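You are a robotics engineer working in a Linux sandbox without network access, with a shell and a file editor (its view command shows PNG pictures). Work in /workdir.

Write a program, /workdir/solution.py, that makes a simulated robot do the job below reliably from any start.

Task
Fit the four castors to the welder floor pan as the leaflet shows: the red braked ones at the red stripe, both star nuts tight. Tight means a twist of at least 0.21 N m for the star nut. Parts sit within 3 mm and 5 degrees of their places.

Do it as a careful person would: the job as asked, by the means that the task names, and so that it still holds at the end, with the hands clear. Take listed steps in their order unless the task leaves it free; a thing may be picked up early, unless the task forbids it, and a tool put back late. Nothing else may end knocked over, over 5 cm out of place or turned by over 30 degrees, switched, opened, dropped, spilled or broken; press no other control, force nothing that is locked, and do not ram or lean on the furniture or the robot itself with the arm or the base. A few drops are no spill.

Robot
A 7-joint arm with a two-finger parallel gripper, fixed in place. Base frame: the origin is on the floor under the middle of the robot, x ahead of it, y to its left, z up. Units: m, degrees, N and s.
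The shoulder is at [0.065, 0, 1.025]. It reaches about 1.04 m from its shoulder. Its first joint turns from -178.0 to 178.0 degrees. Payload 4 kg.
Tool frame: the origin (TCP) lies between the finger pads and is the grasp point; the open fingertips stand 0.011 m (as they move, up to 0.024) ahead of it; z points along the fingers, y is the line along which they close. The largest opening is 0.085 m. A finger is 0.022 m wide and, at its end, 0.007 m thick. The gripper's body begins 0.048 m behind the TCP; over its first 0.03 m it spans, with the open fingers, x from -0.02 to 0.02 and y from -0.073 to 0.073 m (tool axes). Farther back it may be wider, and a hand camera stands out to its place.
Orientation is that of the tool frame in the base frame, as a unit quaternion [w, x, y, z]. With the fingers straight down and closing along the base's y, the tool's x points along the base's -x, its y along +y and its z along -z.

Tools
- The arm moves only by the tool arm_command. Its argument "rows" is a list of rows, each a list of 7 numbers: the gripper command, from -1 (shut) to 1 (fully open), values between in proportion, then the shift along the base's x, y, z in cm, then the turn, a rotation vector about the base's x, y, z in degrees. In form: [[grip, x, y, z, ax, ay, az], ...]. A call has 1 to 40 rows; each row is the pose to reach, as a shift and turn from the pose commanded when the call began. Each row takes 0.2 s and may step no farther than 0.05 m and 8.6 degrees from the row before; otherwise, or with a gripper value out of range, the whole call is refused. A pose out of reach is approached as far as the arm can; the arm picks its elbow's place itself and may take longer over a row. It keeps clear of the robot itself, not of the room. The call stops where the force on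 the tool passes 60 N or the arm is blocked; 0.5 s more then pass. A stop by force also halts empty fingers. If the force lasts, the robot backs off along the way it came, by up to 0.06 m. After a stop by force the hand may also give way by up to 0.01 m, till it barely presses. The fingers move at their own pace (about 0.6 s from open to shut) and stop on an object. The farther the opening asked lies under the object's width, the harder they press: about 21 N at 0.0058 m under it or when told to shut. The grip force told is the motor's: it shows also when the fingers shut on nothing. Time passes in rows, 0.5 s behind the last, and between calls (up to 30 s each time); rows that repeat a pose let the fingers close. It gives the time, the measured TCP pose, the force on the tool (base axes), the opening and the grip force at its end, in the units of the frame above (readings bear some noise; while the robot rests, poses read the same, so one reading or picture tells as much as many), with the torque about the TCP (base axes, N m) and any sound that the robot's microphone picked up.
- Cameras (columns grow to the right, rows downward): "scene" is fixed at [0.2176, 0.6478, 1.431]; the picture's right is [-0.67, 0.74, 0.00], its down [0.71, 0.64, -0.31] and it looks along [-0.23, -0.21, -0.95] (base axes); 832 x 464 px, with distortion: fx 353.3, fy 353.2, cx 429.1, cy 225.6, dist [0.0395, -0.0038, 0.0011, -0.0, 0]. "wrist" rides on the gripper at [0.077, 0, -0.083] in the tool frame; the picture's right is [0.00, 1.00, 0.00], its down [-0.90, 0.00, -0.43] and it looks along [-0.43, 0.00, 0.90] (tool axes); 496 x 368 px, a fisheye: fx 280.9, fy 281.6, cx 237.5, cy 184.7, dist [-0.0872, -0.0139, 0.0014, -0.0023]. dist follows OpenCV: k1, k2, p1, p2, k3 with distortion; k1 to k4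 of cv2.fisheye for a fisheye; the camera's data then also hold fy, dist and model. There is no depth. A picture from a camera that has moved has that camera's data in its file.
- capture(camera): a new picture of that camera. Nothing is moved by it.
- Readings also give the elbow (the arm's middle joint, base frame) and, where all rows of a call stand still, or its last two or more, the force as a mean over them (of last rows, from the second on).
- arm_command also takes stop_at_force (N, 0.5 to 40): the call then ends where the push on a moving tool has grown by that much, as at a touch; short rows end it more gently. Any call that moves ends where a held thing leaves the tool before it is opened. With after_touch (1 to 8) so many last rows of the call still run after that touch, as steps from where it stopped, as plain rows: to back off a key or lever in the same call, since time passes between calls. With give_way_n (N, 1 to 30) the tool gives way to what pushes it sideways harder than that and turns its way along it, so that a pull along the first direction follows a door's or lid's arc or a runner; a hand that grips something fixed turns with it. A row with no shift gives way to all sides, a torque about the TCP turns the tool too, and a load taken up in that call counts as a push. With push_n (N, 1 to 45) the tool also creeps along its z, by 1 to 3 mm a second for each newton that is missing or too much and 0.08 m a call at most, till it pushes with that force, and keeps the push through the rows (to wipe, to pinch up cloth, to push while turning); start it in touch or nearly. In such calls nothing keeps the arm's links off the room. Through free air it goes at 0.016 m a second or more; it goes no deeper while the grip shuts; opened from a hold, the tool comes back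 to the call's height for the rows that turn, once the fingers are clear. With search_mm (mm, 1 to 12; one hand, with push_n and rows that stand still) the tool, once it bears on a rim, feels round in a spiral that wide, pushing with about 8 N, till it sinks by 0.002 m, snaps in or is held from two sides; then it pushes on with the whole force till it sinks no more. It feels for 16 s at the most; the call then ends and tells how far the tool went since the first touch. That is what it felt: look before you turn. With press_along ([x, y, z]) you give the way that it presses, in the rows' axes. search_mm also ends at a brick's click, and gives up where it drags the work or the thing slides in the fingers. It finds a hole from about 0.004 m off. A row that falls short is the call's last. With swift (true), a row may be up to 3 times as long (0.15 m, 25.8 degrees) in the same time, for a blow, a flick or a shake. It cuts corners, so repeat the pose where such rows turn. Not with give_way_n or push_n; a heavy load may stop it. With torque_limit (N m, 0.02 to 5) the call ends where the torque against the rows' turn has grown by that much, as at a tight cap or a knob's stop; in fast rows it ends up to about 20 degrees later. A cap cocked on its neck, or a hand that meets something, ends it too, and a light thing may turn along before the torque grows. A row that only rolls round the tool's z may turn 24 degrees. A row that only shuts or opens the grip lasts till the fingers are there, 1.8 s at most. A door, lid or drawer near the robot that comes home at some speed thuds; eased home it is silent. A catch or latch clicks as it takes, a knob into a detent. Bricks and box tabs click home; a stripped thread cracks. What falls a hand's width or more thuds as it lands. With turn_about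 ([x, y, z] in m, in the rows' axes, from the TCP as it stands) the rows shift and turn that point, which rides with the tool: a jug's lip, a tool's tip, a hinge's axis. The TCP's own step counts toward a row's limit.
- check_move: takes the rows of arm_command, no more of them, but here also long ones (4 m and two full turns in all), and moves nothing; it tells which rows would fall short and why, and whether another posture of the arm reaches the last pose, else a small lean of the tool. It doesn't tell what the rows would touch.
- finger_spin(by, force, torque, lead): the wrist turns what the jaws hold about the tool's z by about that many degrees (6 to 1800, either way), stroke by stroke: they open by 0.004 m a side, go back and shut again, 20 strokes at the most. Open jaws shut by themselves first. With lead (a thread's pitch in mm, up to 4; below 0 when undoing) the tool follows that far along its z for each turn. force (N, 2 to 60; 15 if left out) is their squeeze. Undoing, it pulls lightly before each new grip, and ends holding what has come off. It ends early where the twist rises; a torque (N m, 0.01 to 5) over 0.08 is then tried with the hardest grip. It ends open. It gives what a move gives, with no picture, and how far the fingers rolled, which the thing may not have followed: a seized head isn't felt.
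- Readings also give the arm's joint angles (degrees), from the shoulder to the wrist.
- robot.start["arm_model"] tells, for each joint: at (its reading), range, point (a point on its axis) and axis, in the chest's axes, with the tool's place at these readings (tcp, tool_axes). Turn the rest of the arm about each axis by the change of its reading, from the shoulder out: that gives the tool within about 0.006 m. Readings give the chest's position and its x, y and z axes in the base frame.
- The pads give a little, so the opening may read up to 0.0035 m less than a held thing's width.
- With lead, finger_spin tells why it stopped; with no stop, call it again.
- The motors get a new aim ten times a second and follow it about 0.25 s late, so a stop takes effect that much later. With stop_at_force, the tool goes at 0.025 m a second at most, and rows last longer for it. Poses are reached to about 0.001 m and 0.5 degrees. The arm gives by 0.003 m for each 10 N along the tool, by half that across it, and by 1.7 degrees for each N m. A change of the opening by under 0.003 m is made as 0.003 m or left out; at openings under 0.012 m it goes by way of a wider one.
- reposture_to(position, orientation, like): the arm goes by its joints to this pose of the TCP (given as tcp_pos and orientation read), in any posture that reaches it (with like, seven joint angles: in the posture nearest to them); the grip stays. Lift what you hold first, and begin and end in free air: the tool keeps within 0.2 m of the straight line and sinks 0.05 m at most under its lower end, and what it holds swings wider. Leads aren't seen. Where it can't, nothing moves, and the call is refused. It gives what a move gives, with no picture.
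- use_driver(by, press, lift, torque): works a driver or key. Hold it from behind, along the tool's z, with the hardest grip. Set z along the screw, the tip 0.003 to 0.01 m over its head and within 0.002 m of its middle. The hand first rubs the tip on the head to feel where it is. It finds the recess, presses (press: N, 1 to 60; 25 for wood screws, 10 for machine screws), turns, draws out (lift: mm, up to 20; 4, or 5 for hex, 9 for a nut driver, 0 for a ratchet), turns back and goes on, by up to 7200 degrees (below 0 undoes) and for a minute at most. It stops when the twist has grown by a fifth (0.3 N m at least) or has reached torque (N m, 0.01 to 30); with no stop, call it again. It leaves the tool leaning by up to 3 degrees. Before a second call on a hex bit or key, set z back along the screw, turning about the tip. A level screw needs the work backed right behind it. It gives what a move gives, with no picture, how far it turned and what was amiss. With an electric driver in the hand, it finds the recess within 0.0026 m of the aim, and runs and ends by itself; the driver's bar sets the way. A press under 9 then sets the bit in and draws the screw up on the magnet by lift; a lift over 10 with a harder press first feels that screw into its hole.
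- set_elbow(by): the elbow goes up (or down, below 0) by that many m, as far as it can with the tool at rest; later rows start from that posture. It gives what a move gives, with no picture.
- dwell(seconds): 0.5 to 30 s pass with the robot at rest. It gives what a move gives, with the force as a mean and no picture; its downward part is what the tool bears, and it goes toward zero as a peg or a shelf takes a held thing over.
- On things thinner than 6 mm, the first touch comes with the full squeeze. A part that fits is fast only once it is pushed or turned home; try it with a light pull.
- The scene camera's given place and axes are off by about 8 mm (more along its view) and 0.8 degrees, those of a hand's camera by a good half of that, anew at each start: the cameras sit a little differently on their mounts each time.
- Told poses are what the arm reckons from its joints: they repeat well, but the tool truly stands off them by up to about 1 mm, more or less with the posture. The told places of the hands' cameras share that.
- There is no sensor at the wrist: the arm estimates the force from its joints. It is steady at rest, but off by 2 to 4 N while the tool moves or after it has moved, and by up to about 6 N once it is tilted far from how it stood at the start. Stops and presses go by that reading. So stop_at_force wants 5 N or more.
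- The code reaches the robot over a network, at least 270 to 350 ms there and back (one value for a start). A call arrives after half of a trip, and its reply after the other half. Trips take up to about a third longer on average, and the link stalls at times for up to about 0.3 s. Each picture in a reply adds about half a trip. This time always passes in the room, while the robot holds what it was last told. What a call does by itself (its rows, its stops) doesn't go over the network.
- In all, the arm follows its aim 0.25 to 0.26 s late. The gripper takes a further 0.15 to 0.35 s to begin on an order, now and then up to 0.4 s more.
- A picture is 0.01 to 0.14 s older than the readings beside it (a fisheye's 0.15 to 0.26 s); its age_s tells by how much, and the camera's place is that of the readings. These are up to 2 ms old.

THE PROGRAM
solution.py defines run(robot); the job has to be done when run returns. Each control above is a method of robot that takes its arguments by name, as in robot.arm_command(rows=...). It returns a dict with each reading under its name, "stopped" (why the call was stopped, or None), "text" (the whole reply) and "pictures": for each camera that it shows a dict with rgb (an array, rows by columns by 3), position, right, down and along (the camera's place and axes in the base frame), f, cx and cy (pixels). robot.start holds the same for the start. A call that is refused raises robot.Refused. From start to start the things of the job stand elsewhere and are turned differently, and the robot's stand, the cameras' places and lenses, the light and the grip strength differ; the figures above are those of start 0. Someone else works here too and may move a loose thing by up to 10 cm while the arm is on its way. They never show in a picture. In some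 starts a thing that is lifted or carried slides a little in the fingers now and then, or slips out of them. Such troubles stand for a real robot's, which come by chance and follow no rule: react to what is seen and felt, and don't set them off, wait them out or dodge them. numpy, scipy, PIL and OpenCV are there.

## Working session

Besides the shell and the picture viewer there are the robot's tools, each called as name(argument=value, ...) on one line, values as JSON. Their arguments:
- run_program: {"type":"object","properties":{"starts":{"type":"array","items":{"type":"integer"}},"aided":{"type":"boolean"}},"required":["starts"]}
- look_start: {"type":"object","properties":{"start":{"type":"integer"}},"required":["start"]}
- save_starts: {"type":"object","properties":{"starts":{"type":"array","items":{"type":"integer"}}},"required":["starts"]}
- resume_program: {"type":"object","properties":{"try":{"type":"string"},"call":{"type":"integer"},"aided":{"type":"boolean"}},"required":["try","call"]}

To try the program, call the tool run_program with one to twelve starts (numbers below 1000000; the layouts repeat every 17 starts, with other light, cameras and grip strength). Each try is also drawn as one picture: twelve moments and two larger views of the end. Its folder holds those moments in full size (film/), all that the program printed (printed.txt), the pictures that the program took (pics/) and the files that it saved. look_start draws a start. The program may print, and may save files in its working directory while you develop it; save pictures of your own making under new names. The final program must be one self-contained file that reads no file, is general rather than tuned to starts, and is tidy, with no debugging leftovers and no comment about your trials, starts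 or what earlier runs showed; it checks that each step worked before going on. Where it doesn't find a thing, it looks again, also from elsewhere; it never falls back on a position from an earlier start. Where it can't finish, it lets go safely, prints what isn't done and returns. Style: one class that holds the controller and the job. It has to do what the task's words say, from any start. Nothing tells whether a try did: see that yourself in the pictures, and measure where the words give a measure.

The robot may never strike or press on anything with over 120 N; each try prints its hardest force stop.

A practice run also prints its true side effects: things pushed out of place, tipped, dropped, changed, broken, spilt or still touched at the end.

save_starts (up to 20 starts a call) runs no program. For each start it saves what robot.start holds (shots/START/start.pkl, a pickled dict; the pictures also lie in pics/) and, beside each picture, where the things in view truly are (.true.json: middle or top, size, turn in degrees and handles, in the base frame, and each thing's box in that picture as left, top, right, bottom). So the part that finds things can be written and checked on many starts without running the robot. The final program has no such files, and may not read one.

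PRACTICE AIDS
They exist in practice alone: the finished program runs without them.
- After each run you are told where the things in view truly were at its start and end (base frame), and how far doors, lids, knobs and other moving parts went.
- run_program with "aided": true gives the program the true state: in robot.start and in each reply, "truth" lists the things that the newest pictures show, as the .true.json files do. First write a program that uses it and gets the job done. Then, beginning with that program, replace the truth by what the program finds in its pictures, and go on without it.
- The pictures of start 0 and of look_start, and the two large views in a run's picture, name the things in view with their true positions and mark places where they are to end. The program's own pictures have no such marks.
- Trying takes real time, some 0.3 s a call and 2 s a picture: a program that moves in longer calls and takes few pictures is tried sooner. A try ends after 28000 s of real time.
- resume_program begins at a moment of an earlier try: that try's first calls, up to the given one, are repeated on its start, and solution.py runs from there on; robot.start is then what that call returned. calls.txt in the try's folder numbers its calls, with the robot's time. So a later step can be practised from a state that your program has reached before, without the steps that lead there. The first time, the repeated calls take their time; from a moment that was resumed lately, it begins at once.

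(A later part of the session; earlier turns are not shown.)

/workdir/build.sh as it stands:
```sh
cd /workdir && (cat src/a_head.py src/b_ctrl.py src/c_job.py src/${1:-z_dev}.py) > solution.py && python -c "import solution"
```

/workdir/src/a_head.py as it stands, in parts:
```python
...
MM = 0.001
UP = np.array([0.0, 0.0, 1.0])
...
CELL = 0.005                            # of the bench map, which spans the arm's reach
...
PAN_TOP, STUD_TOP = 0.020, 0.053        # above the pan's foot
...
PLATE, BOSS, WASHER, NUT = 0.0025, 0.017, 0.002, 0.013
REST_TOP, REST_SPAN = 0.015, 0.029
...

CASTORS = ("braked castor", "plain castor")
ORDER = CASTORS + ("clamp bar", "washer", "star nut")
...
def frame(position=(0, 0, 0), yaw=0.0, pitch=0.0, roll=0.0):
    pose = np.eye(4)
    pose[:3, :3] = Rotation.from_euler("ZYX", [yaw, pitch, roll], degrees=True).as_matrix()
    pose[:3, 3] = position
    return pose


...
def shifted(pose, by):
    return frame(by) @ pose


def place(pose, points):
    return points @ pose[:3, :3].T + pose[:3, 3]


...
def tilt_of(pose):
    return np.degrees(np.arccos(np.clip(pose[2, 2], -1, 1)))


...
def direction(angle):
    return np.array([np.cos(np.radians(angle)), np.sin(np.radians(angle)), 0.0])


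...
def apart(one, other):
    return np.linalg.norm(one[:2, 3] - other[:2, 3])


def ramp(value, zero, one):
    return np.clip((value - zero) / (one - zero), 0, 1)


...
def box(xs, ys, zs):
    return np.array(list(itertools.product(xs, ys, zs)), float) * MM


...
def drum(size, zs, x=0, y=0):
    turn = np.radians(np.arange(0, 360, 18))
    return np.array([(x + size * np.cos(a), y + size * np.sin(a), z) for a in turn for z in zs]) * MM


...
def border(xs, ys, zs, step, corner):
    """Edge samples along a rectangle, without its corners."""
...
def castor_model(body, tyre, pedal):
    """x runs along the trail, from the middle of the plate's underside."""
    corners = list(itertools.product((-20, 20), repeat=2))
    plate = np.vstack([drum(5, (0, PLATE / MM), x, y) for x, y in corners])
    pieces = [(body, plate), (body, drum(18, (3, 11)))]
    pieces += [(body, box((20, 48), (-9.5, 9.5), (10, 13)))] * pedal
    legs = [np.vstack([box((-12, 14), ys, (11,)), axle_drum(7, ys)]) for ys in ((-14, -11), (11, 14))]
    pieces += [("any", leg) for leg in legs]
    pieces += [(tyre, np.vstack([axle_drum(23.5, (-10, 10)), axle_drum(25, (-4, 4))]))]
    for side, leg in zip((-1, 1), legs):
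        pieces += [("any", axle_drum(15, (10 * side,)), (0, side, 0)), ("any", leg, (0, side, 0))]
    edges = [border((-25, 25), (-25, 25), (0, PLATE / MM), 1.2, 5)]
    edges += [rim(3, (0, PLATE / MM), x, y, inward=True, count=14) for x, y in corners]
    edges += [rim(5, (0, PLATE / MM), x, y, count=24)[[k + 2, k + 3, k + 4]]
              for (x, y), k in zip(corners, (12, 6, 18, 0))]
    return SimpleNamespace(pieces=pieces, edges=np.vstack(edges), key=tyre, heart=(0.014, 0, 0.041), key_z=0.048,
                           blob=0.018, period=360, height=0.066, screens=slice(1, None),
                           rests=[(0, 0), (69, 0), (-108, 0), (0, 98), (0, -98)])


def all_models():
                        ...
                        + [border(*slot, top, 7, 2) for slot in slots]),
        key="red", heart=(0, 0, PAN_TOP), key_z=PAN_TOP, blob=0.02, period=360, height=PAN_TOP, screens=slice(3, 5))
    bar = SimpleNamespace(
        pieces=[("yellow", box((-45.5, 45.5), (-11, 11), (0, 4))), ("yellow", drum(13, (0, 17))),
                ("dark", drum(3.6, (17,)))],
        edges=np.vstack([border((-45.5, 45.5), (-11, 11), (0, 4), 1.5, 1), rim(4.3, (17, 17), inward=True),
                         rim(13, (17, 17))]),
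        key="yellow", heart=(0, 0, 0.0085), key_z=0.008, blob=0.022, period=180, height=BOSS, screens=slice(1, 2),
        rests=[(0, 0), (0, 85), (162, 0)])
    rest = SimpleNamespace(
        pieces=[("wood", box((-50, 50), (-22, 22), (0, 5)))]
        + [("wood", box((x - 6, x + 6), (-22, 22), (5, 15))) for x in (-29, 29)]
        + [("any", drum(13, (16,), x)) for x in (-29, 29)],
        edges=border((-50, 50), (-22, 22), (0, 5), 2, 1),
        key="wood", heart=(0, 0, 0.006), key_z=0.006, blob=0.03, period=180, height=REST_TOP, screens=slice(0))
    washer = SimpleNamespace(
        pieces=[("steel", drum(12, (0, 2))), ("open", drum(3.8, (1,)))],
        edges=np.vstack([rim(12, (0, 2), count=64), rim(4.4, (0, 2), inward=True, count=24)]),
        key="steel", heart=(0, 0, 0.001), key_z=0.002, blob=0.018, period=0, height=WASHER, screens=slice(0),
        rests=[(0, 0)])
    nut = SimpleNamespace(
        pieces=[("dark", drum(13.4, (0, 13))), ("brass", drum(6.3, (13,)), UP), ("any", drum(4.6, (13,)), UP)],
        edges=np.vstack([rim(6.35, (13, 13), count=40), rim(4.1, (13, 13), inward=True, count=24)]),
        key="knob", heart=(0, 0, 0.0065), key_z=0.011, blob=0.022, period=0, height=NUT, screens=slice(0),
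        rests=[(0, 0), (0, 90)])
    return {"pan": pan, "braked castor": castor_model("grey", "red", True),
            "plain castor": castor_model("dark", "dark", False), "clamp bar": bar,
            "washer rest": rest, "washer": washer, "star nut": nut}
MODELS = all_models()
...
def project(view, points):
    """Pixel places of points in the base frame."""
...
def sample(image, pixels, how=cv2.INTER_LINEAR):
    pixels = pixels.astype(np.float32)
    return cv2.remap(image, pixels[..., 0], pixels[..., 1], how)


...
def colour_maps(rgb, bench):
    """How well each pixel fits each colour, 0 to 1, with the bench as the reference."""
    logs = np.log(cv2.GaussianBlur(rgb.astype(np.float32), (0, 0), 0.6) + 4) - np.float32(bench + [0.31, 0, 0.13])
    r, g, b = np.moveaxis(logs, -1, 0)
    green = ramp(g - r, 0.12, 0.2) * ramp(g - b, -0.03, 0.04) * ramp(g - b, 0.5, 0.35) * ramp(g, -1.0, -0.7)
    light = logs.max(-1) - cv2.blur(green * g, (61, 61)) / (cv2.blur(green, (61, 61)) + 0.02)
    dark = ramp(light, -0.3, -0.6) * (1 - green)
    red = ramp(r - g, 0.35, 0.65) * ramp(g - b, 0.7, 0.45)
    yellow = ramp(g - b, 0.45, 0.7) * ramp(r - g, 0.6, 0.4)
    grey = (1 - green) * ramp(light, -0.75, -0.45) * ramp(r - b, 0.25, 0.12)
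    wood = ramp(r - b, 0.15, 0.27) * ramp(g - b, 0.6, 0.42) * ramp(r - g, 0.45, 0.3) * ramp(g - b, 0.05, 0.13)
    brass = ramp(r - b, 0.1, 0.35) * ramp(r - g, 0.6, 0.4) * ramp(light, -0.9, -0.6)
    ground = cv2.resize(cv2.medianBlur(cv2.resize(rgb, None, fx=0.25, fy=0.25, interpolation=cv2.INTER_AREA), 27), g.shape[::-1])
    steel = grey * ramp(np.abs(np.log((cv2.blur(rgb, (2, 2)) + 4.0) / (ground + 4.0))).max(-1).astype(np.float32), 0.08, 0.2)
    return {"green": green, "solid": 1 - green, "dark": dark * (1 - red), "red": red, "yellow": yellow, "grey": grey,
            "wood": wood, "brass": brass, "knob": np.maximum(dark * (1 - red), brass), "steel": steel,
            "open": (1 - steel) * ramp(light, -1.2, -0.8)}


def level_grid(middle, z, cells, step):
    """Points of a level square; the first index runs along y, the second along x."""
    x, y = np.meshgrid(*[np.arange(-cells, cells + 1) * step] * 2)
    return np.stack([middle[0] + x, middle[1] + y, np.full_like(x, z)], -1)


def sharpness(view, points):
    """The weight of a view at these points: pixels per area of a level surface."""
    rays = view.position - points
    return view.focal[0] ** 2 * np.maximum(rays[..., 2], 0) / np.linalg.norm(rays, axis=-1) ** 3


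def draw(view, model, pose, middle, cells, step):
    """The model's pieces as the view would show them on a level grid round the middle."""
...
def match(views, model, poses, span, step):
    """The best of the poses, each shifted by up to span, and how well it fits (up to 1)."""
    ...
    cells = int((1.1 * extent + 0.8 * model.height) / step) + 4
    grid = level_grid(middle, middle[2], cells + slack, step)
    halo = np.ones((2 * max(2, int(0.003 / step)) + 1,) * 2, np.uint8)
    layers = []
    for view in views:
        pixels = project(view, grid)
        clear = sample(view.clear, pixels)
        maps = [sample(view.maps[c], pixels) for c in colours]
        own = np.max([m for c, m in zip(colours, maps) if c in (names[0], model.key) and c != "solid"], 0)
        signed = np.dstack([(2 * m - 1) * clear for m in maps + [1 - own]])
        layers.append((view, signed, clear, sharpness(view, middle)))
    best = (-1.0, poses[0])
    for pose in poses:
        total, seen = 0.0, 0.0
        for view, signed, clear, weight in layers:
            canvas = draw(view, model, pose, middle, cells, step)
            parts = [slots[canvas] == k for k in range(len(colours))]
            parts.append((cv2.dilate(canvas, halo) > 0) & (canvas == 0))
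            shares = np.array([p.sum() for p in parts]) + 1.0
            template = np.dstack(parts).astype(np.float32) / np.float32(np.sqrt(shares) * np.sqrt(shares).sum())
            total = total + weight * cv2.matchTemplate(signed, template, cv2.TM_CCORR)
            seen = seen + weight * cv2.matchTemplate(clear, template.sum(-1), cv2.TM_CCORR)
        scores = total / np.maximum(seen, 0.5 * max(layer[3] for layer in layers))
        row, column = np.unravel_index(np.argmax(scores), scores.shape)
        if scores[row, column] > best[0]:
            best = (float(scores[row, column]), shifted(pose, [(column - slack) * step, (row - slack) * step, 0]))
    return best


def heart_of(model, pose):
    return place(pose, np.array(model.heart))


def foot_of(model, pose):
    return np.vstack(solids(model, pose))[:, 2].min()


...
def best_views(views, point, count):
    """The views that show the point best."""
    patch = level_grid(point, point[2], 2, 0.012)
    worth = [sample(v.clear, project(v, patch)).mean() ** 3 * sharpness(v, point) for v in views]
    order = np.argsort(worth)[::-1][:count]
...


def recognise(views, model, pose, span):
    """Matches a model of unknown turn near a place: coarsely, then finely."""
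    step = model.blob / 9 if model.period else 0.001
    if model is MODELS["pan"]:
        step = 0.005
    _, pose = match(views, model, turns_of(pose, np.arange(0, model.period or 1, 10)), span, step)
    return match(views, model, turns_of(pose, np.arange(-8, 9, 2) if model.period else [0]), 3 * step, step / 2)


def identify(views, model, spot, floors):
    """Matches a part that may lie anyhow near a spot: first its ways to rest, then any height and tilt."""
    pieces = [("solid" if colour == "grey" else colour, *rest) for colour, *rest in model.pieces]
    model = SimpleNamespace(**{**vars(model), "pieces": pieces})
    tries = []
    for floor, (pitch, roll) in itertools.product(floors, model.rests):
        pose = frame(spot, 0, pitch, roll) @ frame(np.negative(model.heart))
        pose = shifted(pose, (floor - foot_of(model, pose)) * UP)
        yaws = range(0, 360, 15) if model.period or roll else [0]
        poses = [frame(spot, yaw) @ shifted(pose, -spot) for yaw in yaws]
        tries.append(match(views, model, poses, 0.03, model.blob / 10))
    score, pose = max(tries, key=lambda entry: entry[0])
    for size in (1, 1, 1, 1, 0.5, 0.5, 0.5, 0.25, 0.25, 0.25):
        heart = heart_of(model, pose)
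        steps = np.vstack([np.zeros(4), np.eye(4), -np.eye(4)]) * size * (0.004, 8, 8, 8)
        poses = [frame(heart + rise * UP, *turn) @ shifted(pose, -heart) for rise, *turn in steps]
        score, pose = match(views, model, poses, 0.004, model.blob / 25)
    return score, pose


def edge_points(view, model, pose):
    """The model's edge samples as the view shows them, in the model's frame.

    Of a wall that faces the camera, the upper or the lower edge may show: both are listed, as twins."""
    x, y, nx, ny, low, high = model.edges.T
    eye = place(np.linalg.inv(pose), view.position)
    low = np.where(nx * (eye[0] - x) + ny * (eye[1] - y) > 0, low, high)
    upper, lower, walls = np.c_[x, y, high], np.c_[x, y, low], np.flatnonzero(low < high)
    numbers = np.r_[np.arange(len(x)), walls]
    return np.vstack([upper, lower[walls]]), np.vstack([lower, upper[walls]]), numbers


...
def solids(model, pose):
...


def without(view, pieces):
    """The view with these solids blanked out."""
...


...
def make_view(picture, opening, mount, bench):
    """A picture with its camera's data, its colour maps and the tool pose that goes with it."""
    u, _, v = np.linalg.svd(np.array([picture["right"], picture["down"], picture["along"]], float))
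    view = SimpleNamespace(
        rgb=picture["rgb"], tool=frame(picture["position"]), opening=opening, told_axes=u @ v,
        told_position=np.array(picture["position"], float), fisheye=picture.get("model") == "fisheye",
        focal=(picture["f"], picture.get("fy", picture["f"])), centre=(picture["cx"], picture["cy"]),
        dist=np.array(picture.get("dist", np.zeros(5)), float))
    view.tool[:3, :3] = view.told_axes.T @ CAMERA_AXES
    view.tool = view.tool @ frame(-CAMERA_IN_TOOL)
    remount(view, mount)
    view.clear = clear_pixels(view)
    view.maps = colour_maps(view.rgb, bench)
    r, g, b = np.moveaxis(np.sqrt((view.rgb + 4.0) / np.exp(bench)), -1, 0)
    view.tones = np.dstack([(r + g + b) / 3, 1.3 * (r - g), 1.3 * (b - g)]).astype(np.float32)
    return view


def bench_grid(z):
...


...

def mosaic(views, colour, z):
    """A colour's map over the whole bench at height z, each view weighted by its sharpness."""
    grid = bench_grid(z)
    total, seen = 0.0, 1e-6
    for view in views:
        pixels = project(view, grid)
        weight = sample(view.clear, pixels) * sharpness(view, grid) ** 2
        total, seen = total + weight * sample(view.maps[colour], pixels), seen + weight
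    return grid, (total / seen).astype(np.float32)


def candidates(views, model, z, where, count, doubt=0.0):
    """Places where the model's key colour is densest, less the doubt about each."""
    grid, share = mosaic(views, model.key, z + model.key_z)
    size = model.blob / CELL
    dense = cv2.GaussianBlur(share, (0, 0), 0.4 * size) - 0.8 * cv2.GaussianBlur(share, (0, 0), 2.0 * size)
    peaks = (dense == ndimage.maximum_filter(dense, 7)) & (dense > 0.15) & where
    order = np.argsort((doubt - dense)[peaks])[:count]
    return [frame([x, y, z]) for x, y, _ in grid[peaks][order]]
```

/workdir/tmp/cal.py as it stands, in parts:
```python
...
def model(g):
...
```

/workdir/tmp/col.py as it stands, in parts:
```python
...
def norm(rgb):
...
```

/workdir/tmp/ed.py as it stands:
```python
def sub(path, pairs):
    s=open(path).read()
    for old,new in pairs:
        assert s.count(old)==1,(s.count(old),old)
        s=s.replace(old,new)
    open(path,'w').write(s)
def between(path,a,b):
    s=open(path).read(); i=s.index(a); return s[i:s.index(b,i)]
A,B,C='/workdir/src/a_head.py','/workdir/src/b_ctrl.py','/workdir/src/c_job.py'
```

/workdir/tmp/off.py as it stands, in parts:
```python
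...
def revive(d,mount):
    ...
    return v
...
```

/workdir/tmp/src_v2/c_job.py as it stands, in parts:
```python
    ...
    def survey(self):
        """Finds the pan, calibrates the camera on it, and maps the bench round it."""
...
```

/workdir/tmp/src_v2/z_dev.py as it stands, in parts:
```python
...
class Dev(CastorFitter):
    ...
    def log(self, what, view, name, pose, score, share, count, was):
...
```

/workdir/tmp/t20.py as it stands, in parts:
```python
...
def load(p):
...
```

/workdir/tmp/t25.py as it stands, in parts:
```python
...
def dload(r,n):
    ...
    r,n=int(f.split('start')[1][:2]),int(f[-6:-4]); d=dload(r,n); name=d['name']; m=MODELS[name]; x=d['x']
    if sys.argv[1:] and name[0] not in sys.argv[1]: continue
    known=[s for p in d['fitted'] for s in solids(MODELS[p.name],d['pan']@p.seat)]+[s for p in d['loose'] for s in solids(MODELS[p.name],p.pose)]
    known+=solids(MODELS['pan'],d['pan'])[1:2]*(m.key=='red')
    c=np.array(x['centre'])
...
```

View /workdir/tmp/m.png

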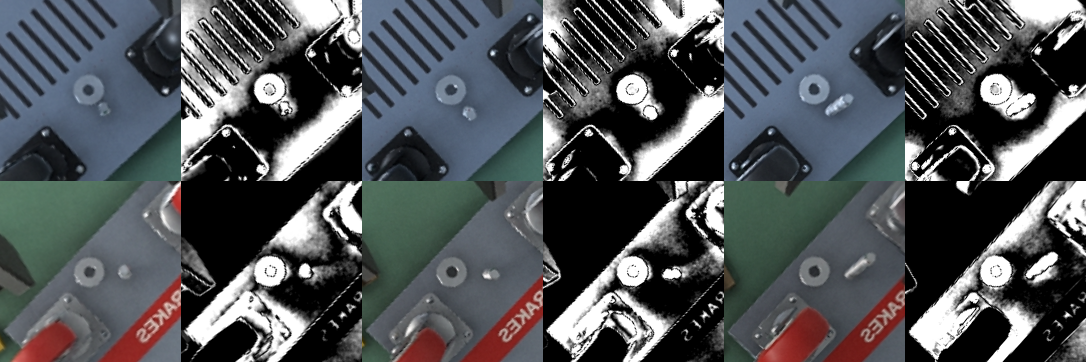

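```bash
cd /workdir/tmp && grep -n -A4 "washer = Simple" src_v2/a_head.py; grep -n '"open"\|"knob"' src_v2/a_head.py; python - <<'E'
from ed import *
sub(A,[
(between(A,'def mosaic(','def candidates('),'''def mosaic(views, colour, grid):
    """A colour's map on a grid of points, each view weighted by its sharpness."""
    total, seen = 0.0, 1e-6
    for view in views:
        pixels = project(view, grid)
        weight = sample(view.clear, pixels) * sharpness(view, grid) ** 2
        total, seen = total + weight * sample(view.maps[colour], pixels), seen + weight
    return (total / seen).astype(np.float32)


def rings(views, middle, span):
    """Places round a middle and level with it where a washer seems to lie, each with its score, the best first."""
    grid = level_grid(middle, middle[2] + WASHER, round(span / MM) + 15, MM)
    tones = np.dstack([mosaic(views, colour, grid) for colour in ("shade", "warmth", "blueness")])
    grey, scores = mosaic(views, "grey", grid), 0
    for angle in range(0, 360, 15):
        offsets = [np.rint(size * direction(angle)[:2]).astype(int) for size in (2, 7, 10, 14)]
        steps = np.linalg.norm(np.diff([np.roll(tones, offset, (0, 1)) for offset in offsets], axis=0), axis=-1)
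        scores += ramp(np.minimum(steps[0], steps[2]) - steps[1], -0.02, 0.06) * np.roll(grey, offsets[1], (0, 1)) / 24
    peaks = (scores == ndimage.maximum_filter(scores, 21)) & (scores > 0.2) & (np.abs(grid - middle).max(-1) <= span)
    return sorted(zip(scores[peaks], map(frame, grid[peaks] - WASHER * UP)), key=lambda entry: -entry[0])


'''),
('''    grid, share = mosaic(views, model.key, z + model.key_z)
    size = model.blob / CELL
''','''    grid, size = bench_grid(z + model.key_z), model.blob / CELL
    share = mosaic(views, model.key, grid)
'''),
('''    return [frame([x, y, z]) for x, y, _ in grid[peaks][order]]''','''    return [frame(point - model.key_z * UP) for point in grid[peaks][order]]'''),
('''    ground = cv2.resize(cv2.medianBlur(cv2.resize(rgb, None, fx=0.25, fy=0.25, interpolation=cv2.INTER_AREA), 27), g.shape[::-1])
    steel = grey * ramp(np.abs(np.log((cv2.blur(rgb, (2, 2)) + 4.0) / (ground + 4.0))).max(-1).astype(np.float32), 0.08, 0.2)
''','''    r, g, b = np.moveaxis(np.sqrt((rgb + 4.0) / np.exp(bench)).astype(np.float32), -1, 0)
'''),
('''"knob": np.maximum(dark * (1 - red), brass), "steel": steel,
            "open": (1 - steel) * ramp(light, -1.2, -0.8)}''','''"knob": np.maximum(dark * (1 - red), brass),
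            "shade": (r + g + b) / 3, "warmth": 1.3 * (r - g), "blueness": 1.3 * (b - g)}'''),
('''"""How well each pixel fits each colour, 0 to 1, with the bench as the reference."""''','''"""How well each pixel fits each colour (0 to 1), and its tones, with the bench as the reference."""'''),
('''    r, g, b = np.moveaxis(np.sqrt((view.rgb + 4.0) / np.exp(bench)), -1, 0)
    view.tones = np.dstack([(r + g + b) / 3, 1.3 * (r - g), 1.3 * (b - g)]).astype(np.float32)
''','''    view.tones = np.dstack([view.maps[tone] for tone in TONES])
'''),
('''for colour in ("shade", "warmth", "blueness")])''','''for colour in TONES])'''),
('''CASTORS = ("braked''','''TONES = ("shade", "warmth", "blueness")
CASTORS = ("braked'''),
('''        pieces=[("steel", drum(12, (0, 2))), ("open", drum(3.8, (1,)))],''','''        pieces=[("grey", drum(12, (0, 2)))],'''),
('''        key="steel", heart=(0, 0, 0.001), key_z=0.002, blob=0.018, period=0, height=WASHER, screens=slice(0),
        rests=[(0, 0)])''','''        heart=(0, 0, 0.001), period=0, screens=slice(0))'''),
])
E
cd .. && sh build.sh && cd tmp && cat > t27.py <<'E'
from t25 import *
import glob
for r,n in ((31,2),(31,5),(33,2)):
    d=dload(r,n); c=np.array(d['x']['centre'])
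    known=[s for p in d['fitted'] for s in solids(MODELS[p.name],d['pan']@p.seat)]
    for vs in (d['views'][:1],d['views']):
        t0=time.time(); R=rings([without(v,known) for v in vs],d['pan'][:3,3]+PAN_TOP*UP,0.17)
        print(r,n,[(round(s,2),round(np.hypot(*(p[:2,3]-c[:2]))/MM)) for s,p in R[:4]],f"{time.time()-t0:.1f}s")
out=[]
for f in sorted(glob.glob('/workdir/runs/018_start*/v*.pkl')):
    d=pickle.load(open(f,'rb'))
    if d['name']=='washer' and d['what']=='measure':
        v=revive(d['view'],d['mount']); R=rings([v],d['was'][:3,3],0.01)
        out.append(f"{R[0][0]:.2f}/{apart(R[0][1],d['pose'])/MM:.1f}" if R else 'none')
print(*out)
for p in sorted(glob.glob('/workdir/runs/018_start*/survey.pkl')):
    d=pickle.load(open(p,'rb')); views=[revive(w,d['mount']) for w in d['views']]; s=int(p.split('start')[1].split('/')[0])%17
    T=[x['centre'] for x in json.load(open(glob.glob(f'/workdir/shots/{s}/pics/*scene.true.json')[0]))['things'] if x['name']=='wide washer']
    if not T: continue
    mid=np.r_[np.mean(T,0)[:2],d['pan'][2,3]+REST_TOP]
    R=rings(best_views(views,mid,3),mid,0.1)
    print(s,[(round(sc,2),round(min(np.hypot(*(p[:2,3]-c[:2])) for c in T)/MM)) for sc,p in R[:4]])
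E
python t27.py 2>&1 | sed 's/np.float32//g'
```

```text
193:    washer = SimpleNamespace(
194-        pieces=[("grey", drum(12, (0, 2))), ("open", drum(3.8, (1,)))],
195-        edges=np.vstack([rim(12, (0, 2), count=64), rim(4.4, (0, 2), inward=True, count=24)]),
196-        key="grey", middle=0.001, key_z=0.002, blob=0.018, period=0, height=WASHER, screens=slice(0))
197-    nut = SimpleNamespace(
194:        pieces=[("grey", drum(12, (0, 2))), ("open", drum(3.8, (1,)))],
200:        key="knob", middle=0.010, key_z=0.011, blob=0.022, period=0, height=NUT, screens=slice(0))
290:            "brass": brass, "knob": np.maximum(dark * (1 - red), brass), "open": (1 - grey) * ramp(light, -1.2, -0.8)}
31 2 [((1.0), 2), ((1.0), 1), ((1.0), 2), ((1.0), 1)] 0.7s
31 2 [((1.0), 2), ((1.0), 1), ((1.0), 1), ((1.0), 0)] 1.1s
31 5 [((1.0), 0), ((0.59), 51), ((0.58), 49), ((0.57), 71)] 0.7s
31 5 [((1.0), 2), ((1.0), 1), ((1.0), 1), ((1.0), 0)] 1.1s
33 2 [((1.0), 1), ((1.0), 1), ((1.0), 2), ((0.56), 139)] 0.6s
33 2 [((1.0), 1), ((1.0), 0), ((1.0), 1), ((1.0), 1)] 0.9s
1.00/1.1 1.00/0.8 1.00/1.1 1.00/1.5 1.00/1.3 1.00/1.2 1.00/0.7 1.00/0.5 1.00/0.8 1.00/1.0 1.00/1.4 1.00/1.2 1.00/1.1 none 1.00/1.1 1.00/1.0 1.00/0.5 1.00/0.5 1.00/0.6 1.00/1.3 1.00/1.3 1.00/1.1 1.00/1.1 1.00/0.9 1.00/1.1 1.00/1.3 1.00/1.3 1.00/0.9 1.00/1.2 1.00/0.7 1.00/1.1
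0 [((1.0), 2), ((1.0), 1), ((1.0), 3), ((1.0), 2)]
1 [((1.0), 1), ((1.0), 1), ((1.0), 1), ((1.0), 0)]
2 [((1.0), 2), ((1.0), 1), ((1.0), 2), ((1.0), 1)]
3 [((1.0), 1), ((1.0), 2), ((1.0), 2), ((1.0), 2)]
4 [((1.0), 2), ((1.0), 1), ((1.0), 1), ((1.0), 2)]
5 [((1.0), 3), ((1.0), 2), ((1.0), 2), ((1.0), 3)]
6 [((1.0), 2), ((1.0), 2), ((1.0), 1), ((1.0), 3)]
7 [((1.0), 3), ((1.0), 2), ((1.0), 2), ((1.0), 1)]
8 [((1.0), 3), ((1.0), 2), ((1.0), 2), ((1.0), 1)]
9 [((1.0), 1), ((1.0), 1), ((1.0), 2), ((1.0), 2)]
10 [((1.0), 2), ((1.0), 1), ((1.0), 2), ((1.0), 1)]
11 [((1.0), 2), ((1.0), 2), ((1.0), 1), ((1.0), 1)]
```

```bash
cd /workdir/tmp && python - <<'E'
from ed import *
sub(A,[('''    peaks = (scores == ndimage.maximum_filter(scores, 21))''','''    scores = cv2.GaussianBlur(scores, (0, 0), 1.5)
    peaks = (scores == ndimage.maximum_filter(scores, 21))''')])
E
cd .. && sh build.sh && cd tmp && python t27.py 2>&1 | sed 's/np.float32//g'
```

```text
31 2 [((0.77), 1), ((0.4), 26), ((0.4), 54), ((0.4), 60)] 1.2s
31 2 [((0.77), 1), ((0.41), 26), ((0.41), 50), ((0.4), 42)] 1.2s
31 5 [((0.72), 2), ((0.4), 49), ((0.4), 53), ((0.4), 48)] 0.6s
31 5 [((0.76), 1), ((0.42), 64), ((0.41), 26), ((0.41), 77)] 1.0s
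33 2 [((0.76), 1), ((0.4), 144), ((0.4), 131), ((0.39), 141)] 0.7s
33 2 [((0.77), 1), ((0.4), 136), ((0.4), 117), ((0.4), 132)] 1.1s
0.80/0.4 0.80/0.5 0.79/0.5 0.82/0.2 0.80/0.4 0.79/0.3 0.79/0.4 0.79/0.6 0.81/0.3 0.80/0.3 0.81/0.5 0.79/0.3 0.81/0.1 none 0.80/0.3 0.80/0.3 0.79/0.5 0.80/0.8 0.78/0.6 0.80/0.4 0.79/0.3 0.80/0.2 0.80/0.2 0.80/0.4 0.79/0.5 0.80/0.3 0.81/0.3 0.80/0.4 0.81/0.3 0.79/0.4 0.80/0.4
0 [((0.81), 1), ((0.8), 2), ((0.33), 108), ((0.26), 87)]
1 [((0.8), 1), ((0.8), 1), ((0.25), 75), ((0.25), 63)]
2 [((0.79), 1), ((0.79), 2), ((0.32), 53), ((0.31), 92)]
3 [((0.8), 2), ((0.8), 2), ((0.23), 123), ((0.22), 99)]
4 [((0.8), 1), ((0.79), 1), ((0.28), 60), ((0.26), 76)]
5 [((0.82), 2), ((0.79), 2), ((0.28), 103), ((0.27), 86)]
6 [((0.8), 2), ((0.8), 2), ((0.31), 87), ((0.27), 85)]
7 [((0.8), 1), ((0.78), 2), ((0.24), 119), ((0.24), 129)]
8 [((0.81), 2), ((0.8), 2), ((0.23), 77), ((0.22), 83)]
9 [((0.8), 2), ((0.8), 2), ((0.27), 69), ((0.25), 84)]
10 [((0.79), 1), ((0.78), 2), ((0.36), 69), ((0.28), 71)]
11 [((0.79), 1), ((0.78), 1), ((0.27), 82), ((0.27), 87)]
```

```bash
cd /workdir/tmp && python - <<'E'
from ed import *
sub(A,[
(between(A,'            canvas = draw(view, model, pose, middle, cells, step)','        row, column = np.unravel'),'''            canvas = draw(view, model, pose, middle, cells, step)
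            near = cv2.dilate(canvas, halo)
            x, y, wide, high = cv2.boundingRect(near)
            parts = [slots[canvas] == k for k in range(len(colours))] + [(near > 0) & (canvas == 0)]
            template = np.dstack(parts)[y:y + high, x:x + wide].astype(np.float32)
            shares = np.sqrt(template.sum((0, 1)) + 1)
            template /= shares * shares.sum()
            window = np.s_[y:y + high + 2 * slack, x:x + wide + 2 * slack]
            total = total + weight * cv2.matchTemplate(signed[window], template, cv2.TM_CCORR)
            seen = seen + weight * cv2.matchTemplate(clear[window], template.sum(-1), cv2.TM_CCORR)
        scores = total / np.maximum(seen, 0.5 * sum(layer[3] for layer in layers))
'''),
('''    step = model.blob / 9 if model.period else 0.001
    if model is MODELS["pan"]:
        step = 0.005
''','''    step = 0.005 if model is MODELS["pan"] else model.blob / 9 if model.period else 0.001
'''),
(between(A,'    score, pose = max(tries, key=lambda entry: entry[0])\n    for size in','def edge_points'),'''    tries.sort(key=lambda entry: -entry[0])
    return max((refine(views, model, pose) for _, pose in tries[:2]), key=lambda entry: entry[0])


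def refine(views, model, pose):
    """Climbs to the best match by ever smaller changes of height and turn."""
    for size in (1, 1, 1, 1, 0.5, 0.5, 0.5, 0.25, 0.25):
        heart = heart_of(model, pose)
        steps = np.vstack([np.zeros(4), np.eye(4), -np.eye(4)]) * size * (0.004, 8, 8, 8)
        poses = [frame(heart + rise * UP, *turn) @ shifted(pose, -heart) for rise, *turn in steps]
        score, pose = match(views, model, poses, 0.004, model.blob / 22)
    return score, pose


'''),
('''        rests=[(0, 0), (0, 85), (162, 0)])''','''        rests=[(0, 0)])'''),
])
s=open('t25.py').read()
s=s.replace("known+=solids(MODELS['pan'],d['pan'])[1:2]*(m.key=='red')","if name=='washer': continue\n    known+=solids(MODELS['pan'],d['pan'])[{'red':slice(1,2),'yellow':slice(0)}.get(m.key,slice(2,2))]")
open('t25.py','w').write(s)
E
cd .. && sh build.sh && cd tmp && time python t25.py
```

```text
30 1 braked sc 0.91 tilt 60/0 err [ 0.2 -0.8 -2. ] axle err 5 20s
30 2 plain  sc 0.75 tilt 4/3 err [ 0.4 -0.8 -2.8] axle err 0 18s
30 3 braked sc 0.91 tilt 24/12 err [ 0.1 -0.  -2.8] axle err 4 22s
30 4 plain  sc 0.53 tilt 71/69 err [ 0.4 -0.2 -3.9] axle err 4 17s
31 1 clamp  sc 0.89 tilt 0/0 err [-1.2 -0.2  0.1] yaw err 0 11s
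31 3 star n sc 0.37 tilt 82/8 err [10.   0.8 -9. ]  7s
31 4 clamp  sc 0.88 tilt 4/4 err [-1.2 -0.2 -1.9] yaw err 1 13s
31 6 star n sc 0.62 tilt 10/0 err [ 0.8 -0.2  1.1]  7s
31 7 clamp  sc 0.86 tilt 2/0 err [-1.2 -0.2  0.1] yaw err 1 13s
31 8 star n sc 0.60 tilt 13/180 err [0.8 0.8 0.1]  6s
31 9 clamp  sc 0.88 tilt 2/0 err [-1.2 -0.2  0.1] yaw err 1 11s
32 1 braked sc 0.47 tilt 94/108 err [-12.1 -10.5  16.9] axle err 28 25s
32 2 plain  sc 0.56 tilt 70/69 err [-0.6  0.  -2. ] axle err 0 20s
32 3 braked sc 0.91 tilt 12/7 err [-0.4 -0.8 -2. ] axle err 0 23s
32 4 plain  sc 0.28 tilt 6/98 err [ 22.  -15.5  10. ] axle err 75 19s
33 1 clamp  sc 0.86 tilt 2/0 err [0.  0.  0.3] yaw err -1 12s
33 3 star n sc 0.62 tilt 17/0 err [0.8 2.  0.3]  6s
33 4 clamp  sc 0.81 tilt 21/18 err [-0.2 -1.2  0.3] yaw err 1 12s
33 5 star n sc 0.74 tilt 4/0 err [-1.2 -0.2  1.3]  6s
33 6 clamp  sc 0.86 tilt 0/0 err [-0.2  0.8  0.3] yaw err 0 11s
33 7 star n sc 0.56 tilt 108/90 err [ 6.6 -0.2  0.2]  5s
33 8 clamp  sc 0.84 tilt 0/0 err [-0.2  1.   0.3] yaw err 0 9s
real	5m1.758s
user	4m59.732s
sys	0m1.947s
```

```bash
cd /workdir/tmp && cat > t28.py <<'E'
from t25 import *
rows=[]
for r,n in ((31,3),(32,1),(32,4),(33,7)):
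    d=dload(r,n); c=np.array(d['x']['centre']); m=MODELS[d['name']]
    known=[s for p in d['fitted'] for s in solids(MODELS[p.name],d['pan']@p.seat)]+[s for p in d['loose'] for s in solids(MODELS[p.name],p.pose)]
    ims=[]
    for v in d['views'][1:]:
        g=level_grid(c,c[2],90,0.0008); p=project(v,g); cl=sample(without(v,known).clear,p)[...,None]
        ims.append(sample(v.rgb,p)); ims.append((np.repeat((sample(v.maps[m.key],p)*255)[...,None],3,2)*cl+(1-cl)*[0,0,160]).astype(np.uint8))
    rows.append(np.hstack(ims))
cv2.imwrite('m.png',np.vstack(rows)[...,::-1])
E
python t28.py
```

```text
(no output)
```

View /workdir/tmp/m.png

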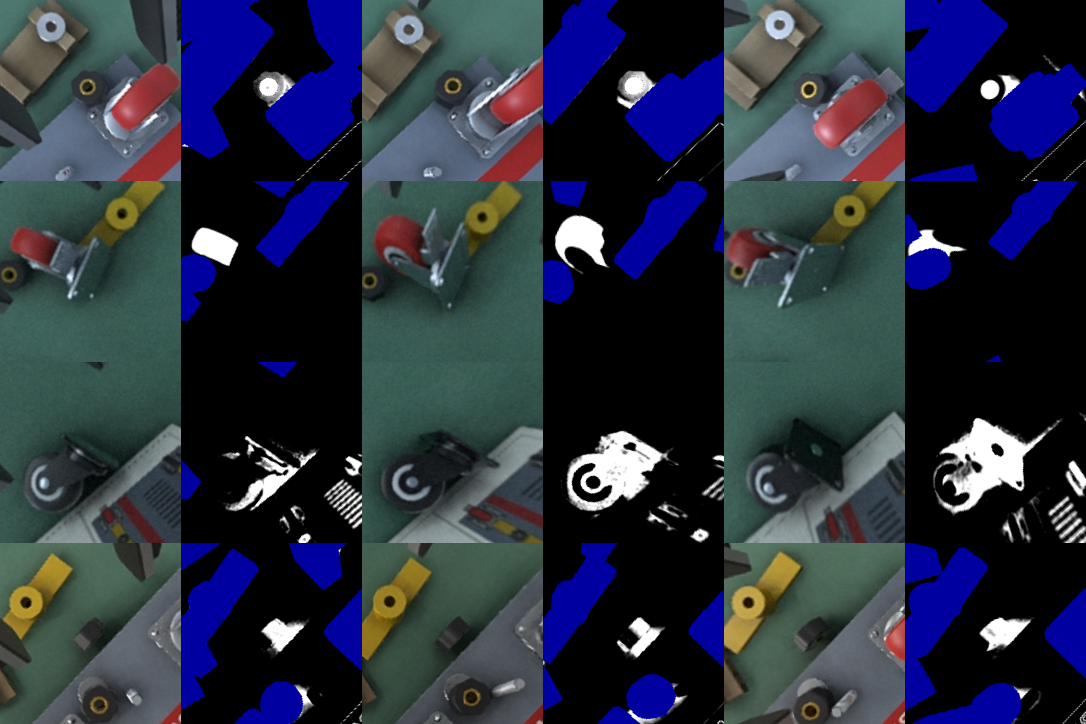

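```bash
cd /workdir/tmp && python - <<'E'
from ed import *
sub(A,[
('''    return {"green": green, "solid": 1 - green,''','''    dusky = (1 - green) * (1 - red) * (1 - yellow) * ramp(light, DUSK[0], DUSK[1])
    return {"green": green, "solid": 1 - green, "dusky": dusky,'''),
('''TONES = (''','''DUSK = [0.0, -0.3]
TONES = ('''),
])
E
cd .. && sh build.sh && cd tmp && sed -i 's/v.maps\[m.key\]/v.maps["dusky"]/; s/((31,3),(32,1),(32,4),(33,7))/((31,3),(30,2),(32,4),(33,7),(33,3))/' t28.py && python t28.py
```

```text
(no output)
```

View /workdir/tmp/m.png

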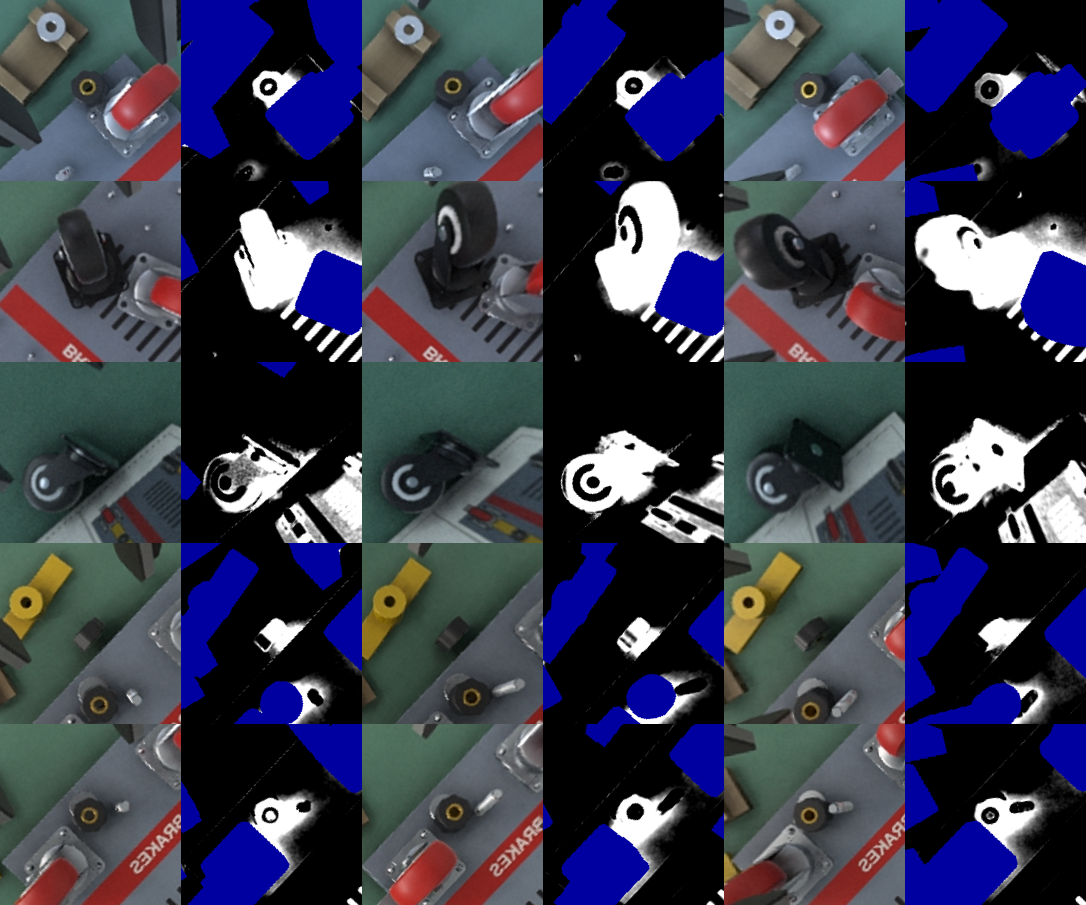

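```bash
cd /workdir/tmp && python - <<'E'
from ed import *
sub(A,[
('''    pieces = [("solid" if colour == "grey" else colour, *rest) for colour, *rest in model.pieces]
    model = SimpleNamespace(**{**vars(model), "pieces": pieces})
''','''    laxer = {"grey": "solid", "dark": "dusky"}
    pieces = [(laxer.get(colour, colour), *rest) for colour, *rest in model.pieces]
    model = SimpleNamespace(**{**vars(model), "pieces": pieces, "key": laxer.get(model.key, model.key)})
'''),
])
s=open('t25.py').read()
s=s.replace("  import glob\n","  import glob, os, a_head\n  if 'D' in os.environ: a_head.DUSK[:]=eval(os.environ['D'])\n")
s=s.replace("name[0] not in sys.argv[1]","name[0] not in sys.argv[1] or sys.argv[2:] and f'{r}:{n}' not in sys.argv[2:]").replace("if sys.argv[1:] and name","if sys.argv[1:] and (name").replace("not in sys.argv[2:]:","not in sys.argv[2:]):")
open('t25.py','w').write(s)
E
cd .. && sh build.sh && cd tmp && (OMP_NUM_THREADS=1 D="(-0.1,-0.5)" python t25.py ps > o1.txt & OMP_NUM_THREADS=1 D="(-0.05,-0.35)" python t25.py ps > o2.txt; wait; cat o1.txt; echo; cat o2.txt)
```

```text
30 2 plain  sc 0.76 tilt 2/3 err [ 0.4 -0.  -1.8] axle err 0 18s
30 4 plain  sc 0.64 tilt 73/69 err [-0.4 -0.2 -3.9] axle err 3 19s
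31 3 star n sc 0.55 tilt 18/8 err [ 0.8 -0.2  0.1]  6s
31 6 star n sc 0.72 tilt 8/0 err [-0.2 -0.2  1.1]  7s
31 8 star n sc 0.61 tilt 5/180 err [-0.2 -0.2 -0.9]  6s
32 2 plain  sc 0.64 tilt 68/69 err [ 0.2 -0.8 -1. ] axle err 0 23s
32 4 plain  sc 0.39 tilt 100/98 err [1.2 0.  0.4] axle err 7 23s
33 3 star n sc 0.58 tilt 20/0 err [-0.2  3.   2.3]  7s
33 5 star n sc 0.81 tilt 2/0 err [-1.2 -0.2  0.3]  7s
33 7 star n sc 0.60 tilt 112/90 err [ 3.6  1.8 -3.8]  7s

30 2 plain  sc 0.75 tilt 4/3 err [ 0.4 -0.8 -1.8] axle err 0 19s
30 4 plain  sc 0.69 tilt 73/69 err [-0.6 -1.  -3.9] axle err 0 19s
31 3 star n sc 0.65 tilt 8/8 err [-0.2 -1.2  0.1]  6s
31 6 star n sc 0.74 tilt 8/0 err [-0.2 -0.2  1.1]  7s
31 8 star n sc 0.60 tilt 6/180 err [-0.2 -0.2 -0.9]  7s
32 2 plain  sc 0.67 tilt 68/69 err [ 0.2 -0.8 -1. ] axle err 0 23s
32 4 plain  sc 0.43 tilt 102/98 err [ 0.4 -0.8  1.4] axle err 9 21s
33 3 star n sc 0.56 tilt 14/0 err [-0.2  2.   0.3]  6s
33 5 star n sc 0.83 tilt 2/0 err [-1.2 -0.2  0.3]  7s
33 7 star n sc 0.62 tilt 111/90 err [ 4.4  1.8 -3.8]  7s
```

```bash
cd /workdir/tmp && python - <<'E'
from ed import *
sub(A,[('DUSK = [0.0, -0.3]\n',''),('ramp(light, DUSK[0], DUSK[1])','ramp(light, -0.05, -0.4)')])
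E
cd .. && sh build.sh && cd tmp && cat > t29.py <<'E'
from t25 import *
d=dload(32,1); m=MODELS[d['name']]; x=d['x']; c=np.array(x['centre'])
w=min((t for t in d['truth'] if t['name']==d['name']+' wheel'),key=lambda t:np.linalg.norm(t['centre']-c)); wc=np.array(w['centre'])
known=[s for p in d['fitted'] for s in solids(MODELS[p.name],d['pan']@p.seat)]+[s for p in d['loose'] for s in solids(MODELS[p.name],p.pose)]
print(c,wc,w['axis'],d['bench'])
for pitch,roll in m.rests:
    p=frame((0,0,0),0,pitch,roll); print(pitch,roll,'heart over foot',(heart_of(m,p)[2]-foot_of(m,p)).round(4), 'plate', (place(p,np.array([0,0,.0025]))[2]-foot_of(m,p)).round(4))
mode=sys.argv[1]
views=[without(v,known*('m' in mode)) for v in d['views'][1:]]
if 'a' in mode: m=SimpleNamespace(**{**vars(m),'pieces':[('any',m.pieces[0][1])]+m.pieces[1:]})
sc,pose=identify(views,m,wc+[.012,-.009,0],[d['bench']])
print(mode,f"sc {sc:.2f} tilt {tilt_of(pose):.0f}/{x['tilt']} err",((heart_of(m,pose)-wc)/MM).round(1),np.degrees(np.arccos(min(1,abs(pose[:3,1]@w['axis'])))))
E
python t29.py x; python t29.py m | tail -1
```

```text
[0.43  0.28  0.754] [0.393 0.264 0.755] [-0.41, 0.91, 0.03] 0.7310437303401868
0 0 heart over foot 0.041 plate 0.0025
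69 0 heart over foot 0.0429 plate 0.0421
-108 0 heart over foot 0.0252 plate 0.0238
0 98 heart over foot 0.0194 plate 0.0248
0 -98 heart over foot 0.0194 plate 0.0248
x sc 0.49 tilt 93/108 err [ -8.5 -20.8  -1.6] 65.6852836012161
m sc 0.47 tilt 94/108 err [-12.1 -10.5  16.9] 27.57825628970768
```

```bash
cd /workdir/tmp && cat >> t29.py <<'E'
ax=np.array(w['axis']); yaw=np.degrees(np.arctan2(-ax[0],ax[1]))
ims=[]
mm=SimpleNamespace(**{**vars(m),'pieces':[({'grey':'solid'}.get(c_,c_),*r) for c_,*r in m.pieces]})
best=max((match(views,mm,[frame(wc,yaw+k,-108)@frame(np.negative(m.heart))],0.005,0.001) for k in (0,180)),key=lambda e:e[0]); print(best[0],(heart_of(m,best[1])-wc)/MM)
for P in (best[1],pose):
  row=[]
  for v in views:
    g=level_grid(wc,wc[2],120,0.0006); im=sample(v.rgb,project(v,g)).copy(); cv=draw(v,m,P,wc,120,0.0006)
    im[cv2.morphologyEx(cv,cv2.MORPH_GRADIENT,np.ones((2,2),np.uint8))>0]=(255,0,255); row.append(im)
  ims.append(np.hstack(row))
cv2.imwrite('m.png',np.vstack(ims)[...,::-1])
E
python t29.py x | tail -2
```

```text
x sc 0.49 tilt 93/108 err [ -8.5 -20.8  -1.6] 65.6852836012161
0.3358318005749257 [-5. -5.  0.]
```

View /workdir/tmp/m.png

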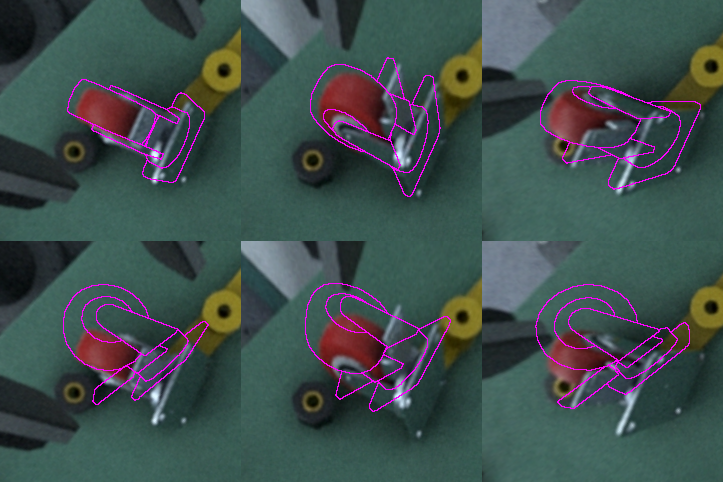

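```bash
cd /workdir/tmp && python - <<'E'
from ed import *
sub(A,[('"solid": 1 - green,','"shiny": 1 - 0.3 * green,'),('laxer = {"grey": "solid",','laxer = {"grey": "shiny",'),('and c != "solid"]','and c != "shiny"]')])
E
cd .. && sh build.sh && cd tmp && sed -i "s/'solid'/'shiny'/" t29.py && python t25.py b 30:1 30:3 32:1 32:3
```

```text
30 1 braked sc 0.91 tilt 60/0 err [ 0.2 -0.8 -2. ] axle err 5 27s
30 3 braked sc 0.91 tilt 15/12 err [ 0.2  0.  -2.8] axle err 4 29s
32 1 braked sc 0.63 tilt 93/108 err [-21.9  14.2  -2.8] axle err 84 30s
32 3 braked sc 0.91 tilt 4/7 err [ 0.2 -1.6 -1. ] axle err 4 27s
```

```bash
cd /workdir/tmp && python - <<'E'
s=open('t29.py').read()
s=s.replace("sc,pose=identify(views,m,wc+[.012,-.009,0],[d['bench']])","sc,pose=0,np.eye(4)").replace("0.005,0.001)","0.0,0.001)").replace("for P in (best[1],pose):","for P in (0,1):").replace("im=sample(v.rgb,project(v,g)).copy(); cv=draw(v,m,P,","im=sample(v.rgb if P==0 else np.dstack([(v.maps['red']*255).astype(np.uint8)]*3),project(v,g)).copy(); cv=draw(v,m,best[1],")
open('t29.py','w').write(s)
E
python t29.py x | tail -1
```

```text
0.5568423456902482 [0. 0. 0.]
```

View /workdir/tmp/m.png

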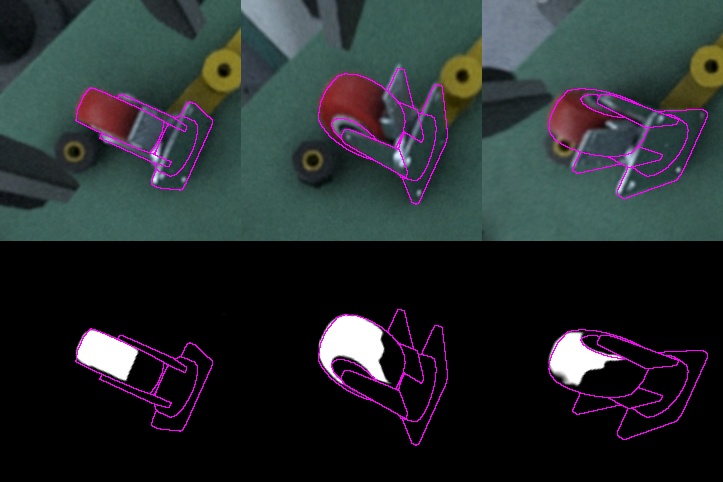

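```bash
cd /workdir/tmp && python - <<'E'
from ed import *
sub(A,[('''    pieces = [(body, plate), (body, drum(18, (3, 11)))]
    pieces += [(body, box((20, 48), (-9.5, 9.5), (10, 13)))] * pedal
''','''    base = [(body, plate), (body, drum(18, (3, 11)))] + [(body, box((20, 48), (-9.5, 9.5), (10, 13)))] * pedal
'''),
('''    pieces += [("any", leg) for leg in legs]
''','''    pieces = base + [("any", leg) for leg in legs]
'''),
('''    edges = [border((-25, 25), (-25, 25), (0, PLATE''','''    pieces += [(*piece, -UP) for piece in base]
    edges = [border((-25, 25), (-25, 25), (0, PLATE'''),
('''rests=[(0, 0), (69, 0), (-108, 0)''','''rests=[(0, 0), (35 if pedal else 69, 0), (-108, 0)'''),
])
E
cd .. && sh build.sh && cd tmp && (OMP_NUM_THREADS=1 python t25.py b 32:1 30:1 > o1.txt & OMP_NUM_THREADS=1 python t25.py p 32:2 32:4 > o2.txt; wait; cat o1.txt o2.txt); python - <<'E'
from off import *
m=MODELS['braked castor']
for a in range(0,100,8):
    p=frame((0,0,0),0,a); S=solids(m,p); print(a,[round(s[:,2].min()/MM,1) for s in (S[0],S[2],S[5])],end='; ')
E
```

```text
30 1 braked sc 0.91 tilt 44/0 err [-0.4  0.  -1.9] axle err 6 26s
32 1 braked sc 0.78 tilt 116/108 err [-0.1 -1.6 -0.8] axle err 7 28s
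32 2 plain  sc 0.67 tilt 68/69 err [ 0.2 -0.8 -1. ] axle err 0 19s
32 4 plain  sc 0.43 tilt 99/98 err [ 0.4 -0.   0.4] axle err 6 18s
0 [np.float64(0.0), np.float64(10.0), np.float64(16.0)]; 8 [np.float64(-3.5), np.float64(3.2), np.float64(13.9)]; 16 [np.float64(-6.9), np.float64(-3.6), np.float64(10.6)]; 24 [np.float64(-10.2), np.float64(-10.4), np.float64(6.9)]; 32 [np.float64(-13.2), np.float64(-17.0), np.float64(2.4)]; 40 [np.float64(-16.1), np.float64(-23.2), np.float64(-2.5)]; 48 [np.float64(-18.6), np.float64(-29.0), np.float64(-7.8)]; 56 [np.float64(-20.7), np.float64(-34.2), np.float64(-13.7)]; 64 [np.float64(-22.5), np.float64(-38.8), np.float64(-19.4)]; 72 [np.float64(-23.8), np.float64(-42.6), np.float64(-25.6)]; 80 [np.float64(-24.6), np.float64(-45.5), np.float64(-31.4)]; 88 [np.float64(-25.0), np.float64(-47.6), np.float64(-37.5)]; 96 [np.float64(-25.1), np.float64(-49.1), np.float64(-43.1)]; 
```

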